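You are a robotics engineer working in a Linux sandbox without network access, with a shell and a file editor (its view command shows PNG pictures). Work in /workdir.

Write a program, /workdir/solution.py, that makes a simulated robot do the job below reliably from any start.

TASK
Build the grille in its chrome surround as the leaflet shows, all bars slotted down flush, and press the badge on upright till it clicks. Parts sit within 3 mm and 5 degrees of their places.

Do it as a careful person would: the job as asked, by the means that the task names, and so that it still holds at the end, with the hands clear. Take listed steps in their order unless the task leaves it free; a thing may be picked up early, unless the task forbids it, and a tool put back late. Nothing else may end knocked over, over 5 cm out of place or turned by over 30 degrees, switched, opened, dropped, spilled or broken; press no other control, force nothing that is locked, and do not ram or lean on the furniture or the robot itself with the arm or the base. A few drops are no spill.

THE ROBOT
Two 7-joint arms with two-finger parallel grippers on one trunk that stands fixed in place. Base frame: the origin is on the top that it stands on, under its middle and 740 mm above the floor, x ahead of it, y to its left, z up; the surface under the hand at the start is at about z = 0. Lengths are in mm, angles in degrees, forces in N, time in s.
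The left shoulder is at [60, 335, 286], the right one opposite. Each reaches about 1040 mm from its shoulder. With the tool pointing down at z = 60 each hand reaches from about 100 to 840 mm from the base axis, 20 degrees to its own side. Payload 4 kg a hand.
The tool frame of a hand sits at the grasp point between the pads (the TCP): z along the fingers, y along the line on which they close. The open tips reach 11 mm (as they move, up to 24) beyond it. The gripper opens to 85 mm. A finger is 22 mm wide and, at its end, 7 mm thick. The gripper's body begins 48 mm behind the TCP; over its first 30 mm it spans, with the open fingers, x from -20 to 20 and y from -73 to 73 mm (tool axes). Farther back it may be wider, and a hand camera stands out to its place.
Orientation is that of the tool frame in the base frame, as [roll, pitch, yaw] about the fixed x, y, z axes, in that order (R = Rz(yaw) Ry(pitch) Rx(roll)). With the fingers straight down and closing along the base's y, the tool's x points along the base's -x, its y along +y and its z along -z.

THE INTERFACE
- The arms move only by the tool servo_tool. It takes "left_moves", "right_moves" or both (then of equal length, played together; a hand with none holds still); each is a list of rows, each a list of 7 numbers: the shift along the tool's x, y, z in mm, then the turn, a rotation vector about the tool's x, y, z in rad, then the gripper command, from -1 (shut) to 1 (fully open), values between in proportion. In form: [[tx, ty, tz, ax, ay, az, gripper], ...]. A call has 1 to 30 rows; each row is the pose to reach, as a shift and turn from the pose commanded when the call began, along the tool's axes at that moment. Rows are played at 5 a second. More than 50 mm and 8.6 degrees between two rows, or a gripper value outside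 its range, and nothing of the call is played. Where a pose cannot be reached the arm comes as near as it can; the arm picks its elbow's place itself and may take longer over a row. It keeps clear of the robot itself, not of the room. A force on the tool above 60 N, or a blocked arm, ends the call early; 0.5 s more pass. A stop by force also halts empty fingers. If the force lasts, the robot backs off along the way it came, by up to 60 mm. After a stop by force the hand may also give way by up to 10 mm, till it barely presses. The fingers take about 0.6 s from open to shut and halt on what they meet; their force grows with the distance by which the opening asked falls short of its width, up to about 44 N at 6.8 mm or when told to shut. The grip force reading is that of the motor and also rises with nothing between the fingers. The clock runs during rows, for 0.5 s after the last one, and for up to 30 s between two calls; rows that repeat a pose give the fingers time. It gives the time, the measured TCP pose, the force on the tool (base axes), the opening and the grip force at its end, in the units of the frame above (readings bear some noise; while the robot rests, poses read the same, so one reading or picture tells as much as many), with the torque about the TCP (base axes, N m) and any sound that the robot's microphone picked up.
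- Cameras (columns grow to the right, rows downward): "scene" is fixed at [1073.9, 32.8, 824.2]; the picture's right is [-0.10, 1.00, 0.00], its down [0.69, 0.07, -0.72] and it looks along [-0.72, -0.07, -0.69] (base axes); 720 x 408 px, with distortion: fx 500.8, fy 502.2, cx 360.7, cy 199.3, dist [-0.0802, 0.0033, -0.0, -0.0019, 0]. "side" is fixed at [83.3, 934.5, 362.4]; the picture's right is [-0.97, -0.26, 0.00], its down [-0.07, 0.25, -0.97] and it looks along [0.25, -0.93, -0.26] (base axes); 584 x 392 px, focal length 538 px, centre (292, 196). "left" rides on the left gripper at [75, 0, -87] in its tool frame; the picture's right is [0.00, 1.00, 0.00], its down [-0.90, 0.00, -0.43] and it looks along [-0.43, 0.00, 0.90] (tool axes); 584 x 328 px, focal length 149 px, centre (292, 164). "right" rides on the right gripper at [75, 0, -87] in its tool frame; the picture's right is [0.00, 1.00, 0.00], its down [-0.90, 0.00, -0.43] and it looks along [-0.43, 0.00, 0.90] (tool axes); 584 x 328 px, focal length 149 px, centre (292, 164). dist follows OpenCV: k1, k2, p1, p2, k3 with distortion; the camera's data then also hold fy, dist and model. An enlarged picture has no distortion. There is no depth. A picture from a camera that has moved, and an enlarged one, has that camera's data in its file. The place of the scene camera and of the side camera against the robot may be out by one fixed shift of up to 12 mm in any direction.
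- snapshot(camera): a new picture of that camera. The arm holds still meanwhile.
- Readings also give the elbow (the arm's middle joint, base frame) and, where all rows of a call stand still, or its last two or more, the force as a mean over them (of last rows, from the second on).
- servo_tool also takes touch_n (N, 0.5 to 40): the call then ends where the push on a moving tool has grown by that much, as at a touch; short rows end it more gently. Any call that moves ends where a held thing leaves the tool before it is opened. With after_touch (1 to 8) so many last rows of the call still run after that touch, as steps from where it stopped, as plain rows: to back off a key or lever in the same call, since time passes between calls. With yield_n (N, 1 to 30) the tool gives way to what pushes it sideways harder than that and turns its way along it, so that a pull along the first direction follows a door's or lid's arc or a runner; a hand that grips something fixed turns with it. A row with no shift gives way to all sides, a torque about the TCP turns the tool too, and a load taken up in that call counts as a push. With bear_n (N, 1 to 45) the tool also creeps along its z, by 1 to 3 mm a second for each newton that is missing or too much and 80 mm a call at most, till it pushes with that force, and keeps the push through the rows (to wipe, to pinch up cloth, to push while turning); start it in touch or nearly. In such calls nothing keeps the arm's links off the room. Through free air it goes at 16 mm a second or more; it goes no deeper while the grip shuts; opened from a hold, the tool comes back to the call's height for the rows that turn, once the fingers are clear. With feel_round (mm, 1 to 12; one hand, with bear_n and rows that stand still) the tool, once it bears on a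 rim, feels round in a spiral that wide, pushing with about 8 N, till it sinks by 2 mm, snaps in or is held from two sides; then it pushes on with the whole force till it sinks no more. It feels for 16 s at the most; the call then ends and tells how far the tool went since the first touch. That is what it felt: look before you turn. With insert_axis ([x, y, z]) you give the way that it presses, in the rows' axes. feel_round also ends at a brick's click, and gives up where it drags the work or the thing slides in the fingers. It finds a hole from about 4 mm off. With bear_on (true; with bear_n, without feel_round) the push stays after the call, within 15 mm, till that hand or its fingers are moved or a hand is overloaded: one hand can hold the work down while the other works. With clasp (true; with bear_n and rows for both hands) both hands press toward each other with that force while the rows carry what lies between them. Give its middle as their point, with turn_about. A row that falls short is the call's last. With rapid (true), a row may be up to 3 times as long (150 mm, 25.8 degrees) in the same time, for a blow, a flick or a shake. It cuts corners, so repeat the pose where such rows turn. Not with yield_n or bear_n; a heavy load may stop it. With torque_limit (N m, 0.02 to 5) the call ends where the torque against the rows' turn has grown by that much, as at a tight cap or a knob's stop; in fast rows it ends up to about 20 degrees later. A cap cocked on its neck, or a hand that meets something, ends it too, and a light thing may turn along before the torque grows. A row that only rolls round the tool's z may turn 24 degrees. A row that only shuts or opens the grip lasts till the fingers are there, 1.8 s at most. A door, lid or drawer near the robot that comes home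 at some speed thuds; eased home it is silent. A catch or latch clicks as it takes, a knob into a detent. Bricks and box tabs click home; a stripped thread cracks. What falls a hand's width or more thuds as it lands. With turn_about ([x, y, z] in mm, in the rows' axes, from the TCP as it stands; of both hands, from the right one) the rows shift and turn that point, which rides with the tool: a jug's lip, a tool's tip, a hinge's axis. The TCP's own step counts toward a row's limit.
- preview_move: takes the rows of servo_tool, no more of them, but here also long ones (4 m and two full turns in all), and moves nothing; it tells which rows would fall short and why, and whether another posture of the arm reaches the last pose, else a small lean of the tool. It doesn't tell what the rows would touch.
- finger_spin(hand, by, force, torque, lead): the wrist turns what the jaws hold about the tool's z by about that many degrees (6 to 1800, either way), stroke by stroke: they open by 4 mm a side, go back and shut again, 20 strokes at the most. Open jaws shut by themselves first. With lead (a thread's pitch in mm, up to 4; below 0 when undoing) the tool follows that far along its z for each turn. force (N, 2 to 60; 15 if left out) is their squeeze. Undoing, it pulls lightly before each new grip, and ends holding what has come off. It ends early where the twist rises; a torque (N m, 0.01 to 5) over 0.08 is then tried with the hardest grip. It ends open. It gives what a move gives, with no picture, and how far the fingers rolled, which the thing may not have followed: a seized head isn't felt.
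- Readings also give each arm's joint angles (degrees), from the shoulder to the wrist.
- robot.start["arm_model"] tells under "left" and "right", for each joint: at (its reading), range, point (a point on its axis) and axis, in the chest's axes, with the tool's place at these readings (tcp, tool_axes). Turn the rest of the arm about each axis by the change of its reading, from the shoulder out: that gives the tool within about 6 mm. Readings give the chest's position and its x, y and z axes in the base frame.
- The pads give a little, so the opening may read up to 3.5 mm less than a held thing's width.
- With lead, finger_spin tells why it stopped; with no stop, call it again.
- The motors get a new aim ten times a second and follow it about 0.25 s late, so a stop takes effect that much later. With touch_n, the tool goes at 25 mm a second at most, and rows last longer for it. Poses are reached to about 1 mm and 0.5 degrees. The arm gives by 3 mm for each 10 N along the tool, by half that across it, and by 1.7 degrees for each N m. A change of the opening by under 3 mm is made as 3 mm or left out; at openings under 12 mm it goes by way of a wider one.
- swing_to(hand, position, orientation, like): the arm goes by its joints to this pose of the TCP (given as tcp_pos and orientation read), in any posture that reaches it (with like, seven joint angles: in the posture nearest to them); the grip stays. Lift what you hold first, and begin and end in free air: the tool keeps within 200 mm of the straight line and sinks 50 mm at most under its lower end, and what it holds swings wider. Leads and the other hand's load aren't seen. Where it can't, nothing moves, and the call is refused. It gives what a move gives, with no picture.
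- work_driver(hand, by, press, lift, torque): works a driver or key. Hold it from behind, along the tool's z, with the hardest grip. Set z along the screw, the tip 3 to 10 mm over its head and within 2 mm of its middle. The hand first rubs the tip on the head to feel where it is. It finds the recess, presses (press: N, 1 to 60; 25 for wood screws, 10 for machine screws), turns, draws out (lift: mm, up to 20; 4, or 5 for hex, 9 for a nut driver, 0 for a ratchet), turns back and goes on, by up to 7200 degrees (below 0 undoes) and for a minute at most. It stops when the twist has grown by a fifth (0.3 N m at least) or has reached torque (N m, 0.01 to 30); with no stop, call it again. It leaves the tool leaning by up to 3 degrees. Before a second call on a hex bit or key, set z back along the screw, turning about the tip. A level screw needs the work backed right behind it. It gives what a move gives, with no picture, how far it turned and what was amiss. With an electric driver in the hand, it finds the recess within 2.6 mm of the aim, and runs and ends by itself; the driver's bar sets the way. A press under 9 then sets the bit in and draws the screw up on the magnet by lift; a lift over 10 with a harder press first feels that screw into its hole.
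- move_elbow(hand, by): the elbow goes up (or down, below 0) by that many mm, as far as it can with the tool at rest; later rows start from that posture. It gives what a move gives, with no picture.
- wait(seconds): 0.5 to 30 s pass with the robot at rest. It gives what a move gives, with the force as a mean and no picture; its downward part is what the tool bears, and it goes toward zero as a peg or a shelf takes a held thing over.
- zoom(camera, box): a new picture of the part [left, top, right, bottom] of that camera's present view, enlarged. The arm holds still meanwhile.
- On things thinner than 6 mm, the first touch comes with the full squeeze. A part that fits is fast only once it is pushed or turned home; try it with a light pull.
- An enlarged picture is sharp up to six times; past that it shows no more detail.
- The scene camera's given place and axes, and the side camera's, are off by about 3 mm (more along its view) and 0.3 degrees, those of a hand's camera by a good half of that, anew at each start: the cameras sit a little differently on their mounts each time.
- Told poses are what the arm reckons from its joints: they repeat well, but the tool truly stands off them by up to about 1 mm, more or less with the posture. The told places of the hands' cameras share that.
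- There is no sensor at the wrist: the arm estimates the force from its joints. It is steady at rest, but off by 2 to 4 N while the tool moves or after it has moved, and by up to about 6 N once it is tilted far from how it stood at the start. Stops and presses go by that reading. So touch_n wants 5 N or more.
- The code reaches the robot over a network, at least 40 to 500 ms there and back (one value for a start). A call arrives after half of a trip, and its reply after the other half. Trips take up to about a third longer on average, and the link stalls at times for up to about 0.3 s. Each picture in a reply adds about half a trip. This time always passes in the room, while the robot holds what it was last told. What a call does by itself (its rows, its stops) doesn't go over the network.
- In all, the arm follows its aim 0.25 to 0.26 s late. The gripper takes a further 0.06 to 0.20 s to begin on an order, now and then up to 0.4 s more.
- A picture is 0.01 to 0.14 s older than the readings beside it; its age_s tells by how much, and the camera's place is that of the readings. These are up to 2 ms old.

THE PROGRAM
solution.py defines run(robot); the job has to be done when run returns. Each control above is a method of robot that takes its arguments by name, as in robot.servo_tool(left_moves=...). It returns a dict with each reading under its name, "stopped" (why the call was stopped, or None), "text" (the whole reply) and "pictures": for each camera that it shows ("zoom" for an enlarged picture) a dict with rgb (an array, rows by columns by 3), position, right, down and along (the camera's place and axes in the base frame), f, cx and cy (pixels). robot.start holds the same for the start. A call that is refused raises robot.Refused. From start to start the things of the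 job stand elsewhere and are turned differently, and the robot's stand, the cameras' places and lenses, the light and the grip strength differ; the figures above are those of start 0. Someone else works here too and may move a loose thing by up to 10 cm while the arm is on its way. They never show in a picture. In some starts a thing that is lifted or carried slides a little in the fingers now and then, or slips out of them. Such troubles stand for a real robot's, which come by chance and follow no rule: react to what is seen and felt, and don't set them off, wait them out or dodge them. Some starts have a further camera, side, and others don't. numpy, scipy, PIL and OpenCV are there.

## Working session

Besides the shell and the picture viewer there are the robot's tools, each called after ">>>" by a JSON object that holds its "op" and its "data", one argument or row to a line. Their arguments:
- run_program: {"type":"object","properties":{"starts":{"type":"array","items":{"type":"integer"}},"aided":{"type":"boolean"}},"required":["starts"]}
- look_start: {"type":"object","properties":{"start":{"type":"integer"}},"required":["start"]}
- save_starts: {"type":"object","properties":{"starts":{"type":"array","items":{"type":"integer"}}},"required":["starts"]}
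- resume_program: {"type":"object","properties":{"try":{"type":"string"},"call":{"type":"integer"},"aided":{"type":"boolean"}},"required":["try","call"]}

Start 0 reads:
clock: 0.0
left_tcp_pos: [437.5, 141.4, 317.2]
left_orientation: [-179.9, 0.1, 180.0]
left_contact_force: [0.0, 0.0, 0.0]
left_ft_torque: [0.0, 0.0, 0.0]
left_grip_width: 85.2
left_finger_force: 0.0
left_joint angles: [-3.5, 20.8, -42.9, 85.0, 14.2, 79.7, 139.9]
left_elbow: [203.9, 345.9, 680.9]
right_tcp_pos: [425.5, -173.7, 259.4]
right_orientation: [-180.0, 0.0, -180.0]
right_contact_force: [0.0, 0.0, 0.0]
right_ft_torque: [0.0, 0.0, 0.0]
right_grip_width: 85.2
right_finger_force: 0.0
right_joint angles: [-11.0, 21.0, -46.3, 97.0, 16.1, 68.9, 140.7]
right_elbow: [201.9, -365.0, 680.1]
chest position: [0.0, 0.1, 285.7]
chest axes: [[1.0, 0.0, 0.0], [0.0, 1.0, 0.0], [0.0, 0.0, 1.0]]
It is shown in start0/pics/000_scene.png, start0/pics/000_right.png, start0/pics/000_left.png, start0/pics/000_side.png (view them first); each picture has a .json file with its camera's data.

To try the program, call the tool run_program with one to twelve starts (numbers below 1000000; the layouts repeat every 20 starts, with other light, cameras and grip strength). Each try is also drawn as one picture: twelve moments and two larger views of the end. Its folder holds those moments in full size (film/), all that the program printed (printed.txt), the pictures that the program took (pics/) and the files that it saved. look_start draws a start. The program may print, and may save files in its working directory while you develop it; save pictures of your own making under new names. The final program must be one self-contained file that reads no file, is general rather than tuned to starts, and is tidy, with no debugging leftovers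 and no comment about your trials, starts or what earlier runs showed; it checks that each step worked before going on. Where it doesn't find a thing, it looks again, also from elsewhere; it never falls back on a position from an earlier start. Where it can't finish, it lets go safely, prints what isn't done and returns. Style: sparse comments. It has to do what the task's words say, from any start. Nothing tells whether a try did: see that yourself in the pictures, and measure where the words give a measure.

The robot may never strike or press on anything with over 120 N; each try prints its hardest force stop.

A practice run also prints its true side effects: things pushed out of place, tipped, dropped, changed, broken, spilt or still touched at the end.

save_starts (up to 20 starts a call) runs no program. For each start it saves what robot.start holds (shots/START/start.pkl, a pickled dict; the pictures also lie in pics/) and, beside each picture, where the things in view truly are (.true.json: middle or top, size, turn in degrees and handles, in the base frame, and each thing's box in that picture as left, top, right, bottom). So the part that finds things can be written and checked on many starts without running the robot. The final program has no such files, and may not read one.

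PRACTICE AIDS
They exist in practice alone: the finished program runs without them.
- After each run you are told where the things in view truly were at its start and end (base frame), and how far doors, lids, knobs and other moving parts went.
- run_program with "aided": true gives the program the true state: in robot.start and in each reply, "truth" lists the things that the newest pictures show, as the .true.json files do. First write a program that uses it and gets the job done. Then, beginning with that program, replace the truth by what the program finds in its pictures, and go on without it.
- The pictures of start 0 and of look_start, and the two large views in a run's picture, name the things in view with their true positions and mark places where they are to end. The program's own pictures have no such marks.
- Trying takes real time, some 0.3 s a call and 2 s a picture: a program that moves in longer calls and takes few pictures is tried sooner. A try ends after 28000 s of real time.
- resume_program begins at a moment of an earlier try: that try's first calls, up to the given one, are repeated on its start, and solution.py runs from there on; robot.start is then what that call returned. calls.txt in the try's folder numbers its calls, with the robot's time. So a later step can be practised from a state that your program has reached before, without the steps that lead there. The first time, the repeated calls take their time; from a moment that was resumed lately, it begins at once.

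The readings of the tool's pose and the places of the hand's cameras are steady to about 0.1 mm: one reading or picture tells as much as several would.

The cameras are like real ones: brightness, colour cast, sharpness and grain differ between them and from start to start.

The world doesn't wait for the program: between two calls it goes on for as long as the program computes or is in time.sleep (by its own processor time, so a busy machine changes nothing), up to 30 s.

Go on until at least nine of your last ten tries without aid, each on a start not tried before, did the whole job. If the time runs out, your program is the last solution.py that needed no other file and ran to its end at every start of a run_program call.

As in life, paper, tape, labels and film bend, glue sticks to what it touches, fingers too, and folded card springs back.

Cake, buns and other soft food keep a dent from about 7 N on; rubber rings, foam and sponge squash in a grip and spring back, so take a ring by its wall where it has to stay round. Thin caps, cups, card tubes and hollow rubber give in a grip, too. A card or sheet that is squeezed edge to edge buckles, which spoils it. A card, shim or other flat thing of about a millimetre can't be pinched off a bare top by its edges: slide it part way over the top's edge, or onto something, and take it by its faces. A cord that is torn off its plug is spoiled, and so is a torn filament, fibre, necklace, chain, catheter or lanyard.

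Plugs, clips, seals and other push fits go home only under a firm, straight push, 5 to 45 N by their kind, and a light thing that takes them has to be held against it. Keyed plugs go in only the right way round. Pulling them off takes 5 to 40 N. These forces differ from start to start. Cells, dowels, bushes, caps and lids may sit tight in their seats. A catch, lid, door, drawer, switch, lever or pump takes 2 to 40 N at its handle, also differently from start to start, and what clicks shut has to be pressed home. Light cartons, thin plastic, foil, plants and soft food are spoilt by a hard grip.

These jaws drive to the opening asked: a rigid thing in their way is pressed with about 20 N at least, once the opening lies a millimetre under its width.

```bash
cd /workdir; ls -laR . | head -50; for f in start0/pics/*.json; do echo $f; cat $f; echo; done; nproc; free -g; python3 -c "import cv2, scipy, numpy; print(cv2.__version__, scipy.__version__, numpy.__version__)"
```

```text
.:
total 16
drwxr-xr-x  4 agent agent 4096 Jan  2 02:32 .
drwxr-xr-x 22 root  root  4096 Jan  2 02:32 ..
drwxr-xr-x  2 agent agent 4096 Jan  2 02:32 pics
drwxr-xr-x  3 agent agent 4096 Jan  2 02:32 start0

./pics:
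total 8
drwxr-xr-x 2 agent agent 4096 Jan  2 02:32 .
drwxr-xr-x 4 agent agent 4096 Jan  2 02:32 ..

./start0:
total 12
drwxr-xr-x 3 agent agent 4096 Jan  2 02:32 .
drwxr-xr-x 4 agent agent 4096 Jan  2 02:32 ..
drwxr-xr-x 2 agent agent 4096 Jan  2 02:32 pics

./start0/pics:
total 1336
drwxr-xr-x 2 agent agent   4096 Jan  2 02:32 .
drwxr-xr-x 3 agent agent   4096 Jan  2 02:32 ..
-rw-r--r-- 1 agent agent    194 Jan  1  1970 000_left.json
-rw-r--r-- 1 agent agent 265767 Jan  1  1970 000_left.png
-rw-r--r-- 1 agent agent    187 Jan  1  1970 000_right.json
-rw-r--r-- 1 agent agent 306290 Jan  1  1970 000_right.png
-rw-r--r-- 1 agent agent    272 Jan  1  1970 000_scene.json
-rw-r--r-- 1 agent agent 396202 Jan  1  1970 000_scene.png
-rw-r--r-- 1 agent agent    194 Jan  1  1970 000_side.json
-rw-r--r-- 1 agent agent 372211 Jan  1  1970 000_side.png
start0/pics/000_left.json
{"position": [362.3, 141.3, 404.3], "right": [0.0007, 1.0, -0.0007], "down": [0.9018, -0.0004, 0.4321], "along": [0.4321, -0.0009, -0.9018], "f": 148.6, "cx": 292.0, "cy": 164.0, "age_s": 0.046}
start0/pics/000_right.json
{"position": [350.1, -174.1, 346.7], "right": [0.001, 1.0, 0.0005], "down": [0.9024, -0.0011, 0.431], "along": [0.431, 0.0, -0.9024], "f": 148.6, "cx": 292.0, "cy": 164.0, "age_s": 0.024}
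start0/pics/000_scene.json
{"position": [1073.9, 32.8, 824.2], "right": [-0.0963, 0.9953, 0.0], "down": [0.6905, 0.0668, -0.7202], "along": [-0.7169, -0.0694, -0.6937], "f": 500.8, "cx": 360.7, "cy": 199.3, "fy": 502.2, "dist": [-0.0802, 0.0033, -0.0, -0.0019, 0], "model": "radial", "age_s": 0.095}
start0/pics/000_side.json
{"position": [83.3, 934.5, 362.4], "right": [-0.9668, -0.2554, 0.0], "down": [-0.0668, 0.2529, -0.9652], "along": [0.2465, -0.9332, -0.2615], "f": 538.5, "cx": 292.0, "cy": 196.0, "age_s": 0.11}
2
               total        used        free      shared  buff/cache   available
Mem:               3           0           3           0           0           3
Swap:              0           0           0
4.12.0 1.16.1 2.3.5
```

View /workdir/start0/pics/000_scene.png

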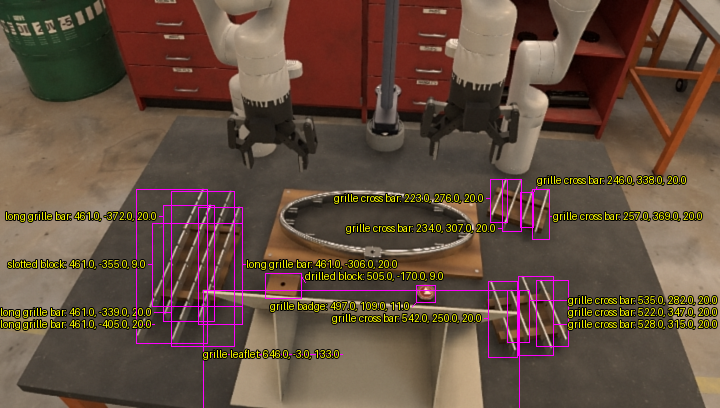

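View /workdir/start0/pics/000_right.png

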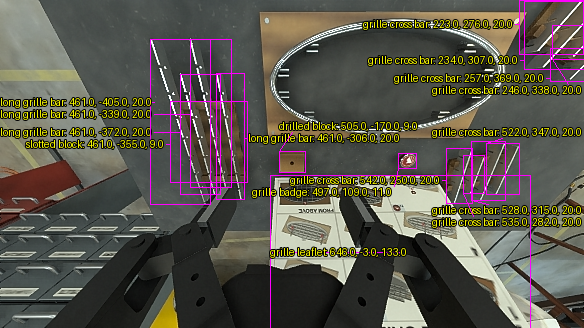

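View /workdir/start0/pics/000_left.png

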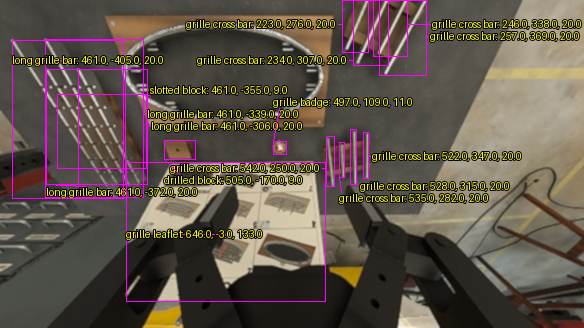

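View /workdir/start0/pics/000_side.png

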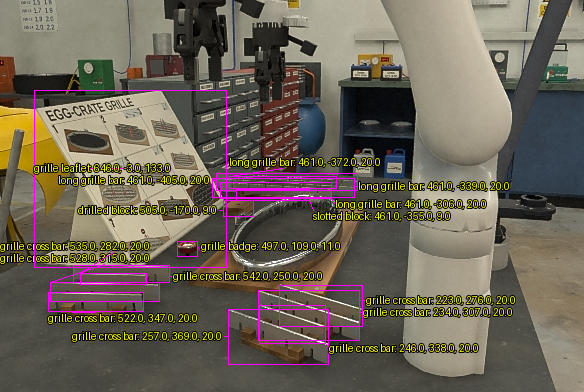

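>>> {"op": "save_starts", "data": {
  "starts": [0,1,2,3,4,5,6,7,8,9,10,11,12,13,14,15,16,17,18,19]
}}

```text
shots/0: start.pkl, pics/000_scene.true.json, pics/000_right.true.json, pics/000_left.true.json, pics/000_side.true.json
shots/1: start.pkl, pics/000_scene.true.json, pics/000_right.true.json, pics/000_left.true.json, pics/000_side.true.json
shots/2: start.pkl, pics/000_scene.true.json, pics/000_right.true.json, pics/000_left.true.json, pics/000_side.true.json
shots/3: start.pkl, pics/000_scene.true.json, pics/000_right.true.json, pics/000_left.true.json, pics/000_side.true.json
shots/4: start.pkl, pics/000_scene.true.json, pics/000_right.true.json, pics/000_left.true.json, pics/000_side.true.json
shots/5: start.pkl, pics/000_scene.true.json, pics/000_right.true.json, pics/000_left.true.json, pics/000_side.true.json
shots/6: start.pkl, pics/000_scene.true.json, pics/000_right.true.json, pics/000_left.true.json, pics/000_side.true.json
shots/7: start.pkl, pics/000_scene.true.json, pics/000_right.true.json, pics/000_left.true.json, pics/000_side.true.json
shots/8: start.pkl, pics/000_scene.true.json, pics/000_right.true.json, pics/000_left.true.json, pics/000_side.true.json
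shots/9: start.pkl, pics/000_scene.true.json, pics/000_right.true.json, pics/000_left.true.json, pics/000_side.true.json
shots/10: start.pkl, pics/000_scene.true.json, pics/000_right.true.json, pics/000_left.true.json, pics/000_side.true.json
shots/11: start.pkl, pics/000_scene.true.json, pics/000_right.true.json, pics/000_left.true.json, pics/000_side.true.json
shots/12: start.pkl, pics/000_scene.true.json, pics/000_right.true.json, pics/000_left.true.json, pics/000_side.true.json
shots/13: start.pkl, pics/000_scene.true.json, pics/000_right.true.json, pics/000_left.true.json, pics/000_side.true.json
shots/14: start.pkl, pics/000_scene.true.json, pics/000_right.true.json, pics/000_left.true.json, pics/000_side.true.json
shots/15: start.pkl, pics/000_scene.true.json, pics/000_right.true.json, pics/000_left.true.json, pics/000_side.true.json
shots/16: start.pkl, pics/000_scene.true.json, pics/000_right.true.json, pics/000_left.true.json, pics/000_side.true.json
shots/17: start.pkl, pics/000_scene.true.json, pics/000_right.true.json, pics/000_left.true.json, pics/000_side.true.json
shots/18: start.pkl, pics/000_scene.true.json, pics/000_right.true.json, pics/000_left.true.json, pics/000_side.true.json
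shots/19: start.pkl, pics/000_scene.true.json, pics/000_right.true.json, pics/000_left.true.json, pics/000_side.true.json
```

```bash
cd /workdir; ls shots/0 shots/0/pics; cat shots/0/pics/000_scene.true.json; echo; python3 -c "
import pickle
s=pickle.load(open('shots/0/start.pkl','rb'))
for k,v in s.items():
    if k!='pictures': print(k, v)
for k,v in s['pictures'].items():
    print(k,{a:(b if a!='rgb' else b.shape) for a,b in v.items()})
"
```

```text
shots/0:
pics
start.pkl

shots/0/pics:
000_left.json
000_left.png
000_left.true.json
000_right.json
000_right.png
000_right.true.json
000_scene.json
000_scene.png
000_scene.true.json
000_side.json
000_side.png
000_side.true.json
{"time_s": 0.0, "things": [{"name": "long grille bar", "centre": [461.0, -306.0, 20.0], "size": [286.0, 3.0, 24.0], "yaw": 0.0, "tilt": 0, "foot_top_z": [8.0, 32.0], "box": [198, 207, 242, 324]}, {"name": "long grille bar", "centre": [461.0, -339.0, 20.0], "size": [386.0, 3.0, 24.0], "yaw": 0.0, "tilt": 0, "foot_top_z": [8.0, 32.0], "box": [171, 191, 234, 346]}, {"name": "long grille bar", "centre": [461.0, -372.0, 20.0], "size": [286.0, 3.0, 24.0], "yaw": 0.0, "tilt": 0, "foot_top_z": [8.0, 32.0], "box": [163, 205, 214, 321]}, {"name": "long grille bar", "centre": [461.0, -405.0, 20.0], "size": [386.0, 3.0, 24.0], "yaw": 0.0, "tilt": 0, "foot_top_z": [8.0, 32.0], "box": [136, 189, 207, 343]}, {"name": "grille cross bar", "centre": [257.0, 369.0, 20.0], "size": [149.0, 3.0, 24.0], "yaw": -20.0, "tilt": 0, "foot_top_z": [8.0, 32.0], "box": [532, 189, 549, 239]}, {"name": "grille cross bar", "centre": [246.0, 338.0, 20.0], "size": [99.0, 3.0, 24.0], "yaw": -20.0, "tilt": 0, "foot_top_z": [8.0, 32.0], "box": [520, 192, 533, 227]}, {"name": "grille cross bar", "centre": [234.0, 307.0, 20.0], "size":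 [157.0, 3.0, 24.0], "yaw": -20.0, "tilt": 0, "foot_top_z": [8.0, 32.0], "box": [502, 179, 521, 231]}, {"name": "grille cross bar", "centre": [223.0, 276.0, 20.0], "size": [131.0, 3.0, 24.0], "yaw": -20.0, "tilt": 0, "foot_top_z": [8.0, 32.0], "box": [490, 179, 507, 222]}, {"name": "grille cross bar", "centre": [522.0, 347.0, 20.0], "size": [131.0, 3.0, 24.0], "yaw": 12.0, "tilt": 0, "foot_top_z": [8.0, 32.0], "box": [536, 280, 568, 346]}, {"name": "grille cross bar", "centre": [528.0, 315.0, 20.0], "size": [157.0, 3.0, 24.0], "yaw": 12.0, "tilt": 0, "foot_top_z": [8.0, 32.0], "box": [518, 276, 553, 355]}, {"name": "grille cross bar", "centre": [535.0, 282.0, 20.0], "size": [99.0, 3.0, 24.0], "yaw": 12.0, "tilt": 0, "foot_top_z": [8.0, 32.0], "box": [507, 290, 529, 342]}, {"name": "grille cross bar", "centre": [542.0, 250.0, 20.0], "size": [149.0, 3.0, 24.0], "yaw": 12.0, "tilt": 0, "foot_top_z": [8.0, 32.0], "box": [488, 281, 517, 357]}, {"name": "grille badge", "centre": [497.0, 109.0, 11.0], "size": [35.0, 35.0, 21.0], "yaw": -145.0, "tilt": 0, "foot_top_z": [0.0, 21.0], "box": [416, 285, 435, 302]}, {"name": "drilled block", "centre": [505.0, -170.0, 9.0], "size": [60.0, 50.0, 18.0], "yaw": -90.0, "tilt": 0, "foot_top_z": [0.0, 18.0], "box": [265, 273, 301, 298]}, {"name": "slotted block", "centre": [461.0, -355.0, 9.0], "size": [192.0, 126.0, 18.0], "yaw": 0.0, "tilt": 0, "foot_top_z": [0.0, 18.0], "box": [152, 223, 242, 306]}, {"name": "grille leaflet", "centre": [646.0, -3.0, 133.0], "size": [420.0, 193.0, 265.0], "yaw": -89.0, "tilt": 0, "foot_top_z": [0.0, 265.0], "box": [203, 290, 519, 418]}]}
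stopped None
text clock: 0.0
left_tcp_pos: [437.5, 141.4, 317.2]
left_orientation: [-179.9, 0.1, 180.0]
left_contact_force: [0.0, 0.0, 0.0]
left_ft_torque: [0.0, 0.0, 0.0]
left_grip_width: 85.2
left_finger_force: 0.0
left_joint angles: [-3.5, 20.8, -42.9, 85.0, 14.2, 79.7, 139.9]
left_elbow: [203.9, 345.9, 680.9]
right_tcp_pos: [425.5, -173.7, 259.4]
right_orientation: [-180.0, 0.0, -180.0]
right_contact_force: [0.0, 0.0, 0.0]
right_ft_torque: [0.0, 0.0, 0.0]
right_grip_width: 85.2
right_finger_force: 0.0
right_joint angles: [-11.0, 21.0, -46.3, 97.0, 16.1, 68.9, 140.7]
right_elbow: [201.9, -365.0, 680.1]
chest position: [0.0, 0.1, 285.7]
chest axes: [[1.0, 0.0, 0.0], [0.0, 1.0, 0.0], [0.0, 0.0, 1.0]]
clock 0.0
left_tcp_pos [437.5, 141.4, 317.2]
left_orientation [-179.9, 0.1, 180.0]
left_contact_force [0.0, 0.0, 0.0]
left_ft_torque [0.0, 0.0, 0.0]
left_grip_width 85.2
left_finger_force 0.0
left_joint angles [-3.5, 20.8, -42.9, 85.0, 14.2, 79.7, 139.9]
left_elbow [203.9, 345.9, 680.9]
right_tcp_pos [425.5, -173.7, 259.4]
right_orientation [-180.0, 0.0, -180.0]
right_contact_force [0.0, 0.0, 0.0]
right_ft_torque [0.0, 0.0, 0.0]
right_grip_width 85.2
right_finger_force 0.0
right_joint angles [-11.0, 21.0, -46.3, 97.0, 16.1, 68.9, 140.7]
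right_elbow [201.9, -365.0, 680.1]
chest position [0.0, 0.1, 285.7]
chest axes [[1.0, 0.0, 0.0], [0.0, 1.0, 0.0], [0.0, 0.0, 1.0]]
arm_model {'left': {'at': [-3.47, 20.75, -42.88, 85.01, 14.19, 79.7, 139.9], 'range': [[-175.0, 175.0], [-126.0, 126.0], [-175.0, 175.0], [2.0, 145.0], [-175.0, 175.0], [-117.0, 117.0], [-175.0, 175.0]], 'point': [[60.0, 330.0, -128.3], [59.7, 335.4, 0.0], [133.7, 346.2, 196.8], [204.3, 345.9, 395.0], [357.6, 208.9, 359.6], [437.2, 141.7, 340.8], [437.3, 141.4, 173.3]], 'axis': [[0.0, 0.0, -1.0], [-0.0606, 0.9982, 0.0], [0.3537, 0.0215, 0.9351], [0.5908, 0.77, -0.2411], [0.7532, -0.6334, -0.1774], [0.6437, 0.7653, 0.0001], [0.0012, -0.0009, -1.0]], 'slides': [False, False, False, False, False, False, False], 'tcp': [437.5, 141.3, 31.3], 'tool_axes': [[-1.0, -0.0006, -0.0012], [-0.0006, 1.0, -0.0009], [0.0012, -0.0009, -1.0]]}, 'right': {'at': [-10.98, 20.97, -46.34, 97.02, 16.1, 68.93, 140.71], 'range': [[-175.0, 175.0], [-126.0, 126.0], [-175.0, 175.0], [2.0, 145.0], [-175.0, 175.0], [-117.0, 117.0], [-175.0, 175.0]], 'point': [[60.0, -330.0, -128.3], [59.0, -335.3, 0.0], [131.7, -355.9, 196.5], [202.2, -365.1, 394.6], [349.3, -236.7, 321.3], [425.7, -173.9, 283.3], [425.6, -173.7, 115.8]], 'axis': [[0.0, 0.0, 1.0], [0.1904, 0.9817, 0.0], [-0.3514, 0.0682, -0.9337], [-0.5316, 0.8064, 0.2589], [-0.722, -0.5913, 0.3593], [-0.6336, 0.7737, 0.0002], [0.0, -0.0003, 1.0]], 'slides': [False, False, False, False, False, False, False], 'tcp': [425.6, -173.7, -26.2], 'tool_axes': [[-1.0, -0.0004, 0.0], [-0.0004, 1.0, 0.0003], [0.0, 0.0003, -1.0]]}}
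scene {'position': array([1073.9,   32.8,  824.2]), 'right': array([-0.0963,  0.9953,  0.    ]), 'down': array([ 0.6905,  0.0668, -0.7202]), 'along': array([-0.7169, -0.0694, -0.6937]), 'f': 500.8, 'cx': 360.7, 'cy': 199.3, 'fy': 502.2, 'dist': array([-0.0802,  0.0033, -0.    , -0.0019,  0.    ]), 'model': 'radial', 'age_s': 0.095, 'rgb': (408, 720, 3)}
right {'position': array([ 350.1, -174.1,  346.7]), 'right': array([1.e-03, 1.e+00, 5.e-04]), 'down': array([ 0.9024, -0.0011,  0.431 ]), 'along': array([ 0.431 ,  0.    , -0.9024]), 'f': 148.6, 'cx': 292.0, 'cy': 164.0, 'age_s': 0.024, 'rgb': (328, 584, 3)}
left {'position': array([362.3, 141.3, 404.3]), 'right': array([ 7.e-04,  1.e+00, -7.e-04]), 'down': array([ 9.018e-01, -4.000e-04,  4.321e-01]), 'along': array([ 4.321e-01, -9.000e-04, -9.018e-01]), 'f': 148.6, 'cx': 292.0, 'cy': 164.0, 'age_s': 0.046, 'rgb': (328, 584, 3)}
side {'position': array([ 83.3, 934.5, 362.4]), 'right': array([-0.9668, -0.2554,  0.    ]), 'down': array([-0.0668,  0.2529, -0.9652]), 'along': array([ 0.2465, -0.9332, -0.2615]), 'f': 538.5, 'cx': 292.0, 'cy': 196.0, 'age_s': 0.11, 'rgb': (392, 584, 3)}
```

```bash
cd /workdir; mkdir -p dev; cat > dev/mont.py <<'E'
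import pickle, numpy as np, cv2, sys
def mont(ims, cols):
    h=max(i.shape[0] for i in ims); w=max(i.shape[1] for i in ims)
    rows=(len(ims)+cols-1)//cols
    M=np.zeros((rows*h,cols*w,3),np.uint8)
    for k,i in enumerate(ims):
        M[(k//cols)*h:(k//cols)*h+i.shape[0],(k%cols)*w:(k%cols)*w+i.shape[1]]=i
    return M
if __name__=='__main__':
  for a in (0,10):
    ims=[]
    for s in range(a,a+10):
        st=pickle.load(open(f'shots/{s}/start.pkl','rb'))
        im=st['pictures']['scene']['rgb'][:,:,::-1].copy()
        cv2.putText(im,str(s),(5,25),0,1,(0,255,255),2)
        ims.append(im)
    cv2.imwrite(f'dev/scene{a}.png',mont(ims,3))
E
python3 dev/mont.py
```

```text
(no output)
```

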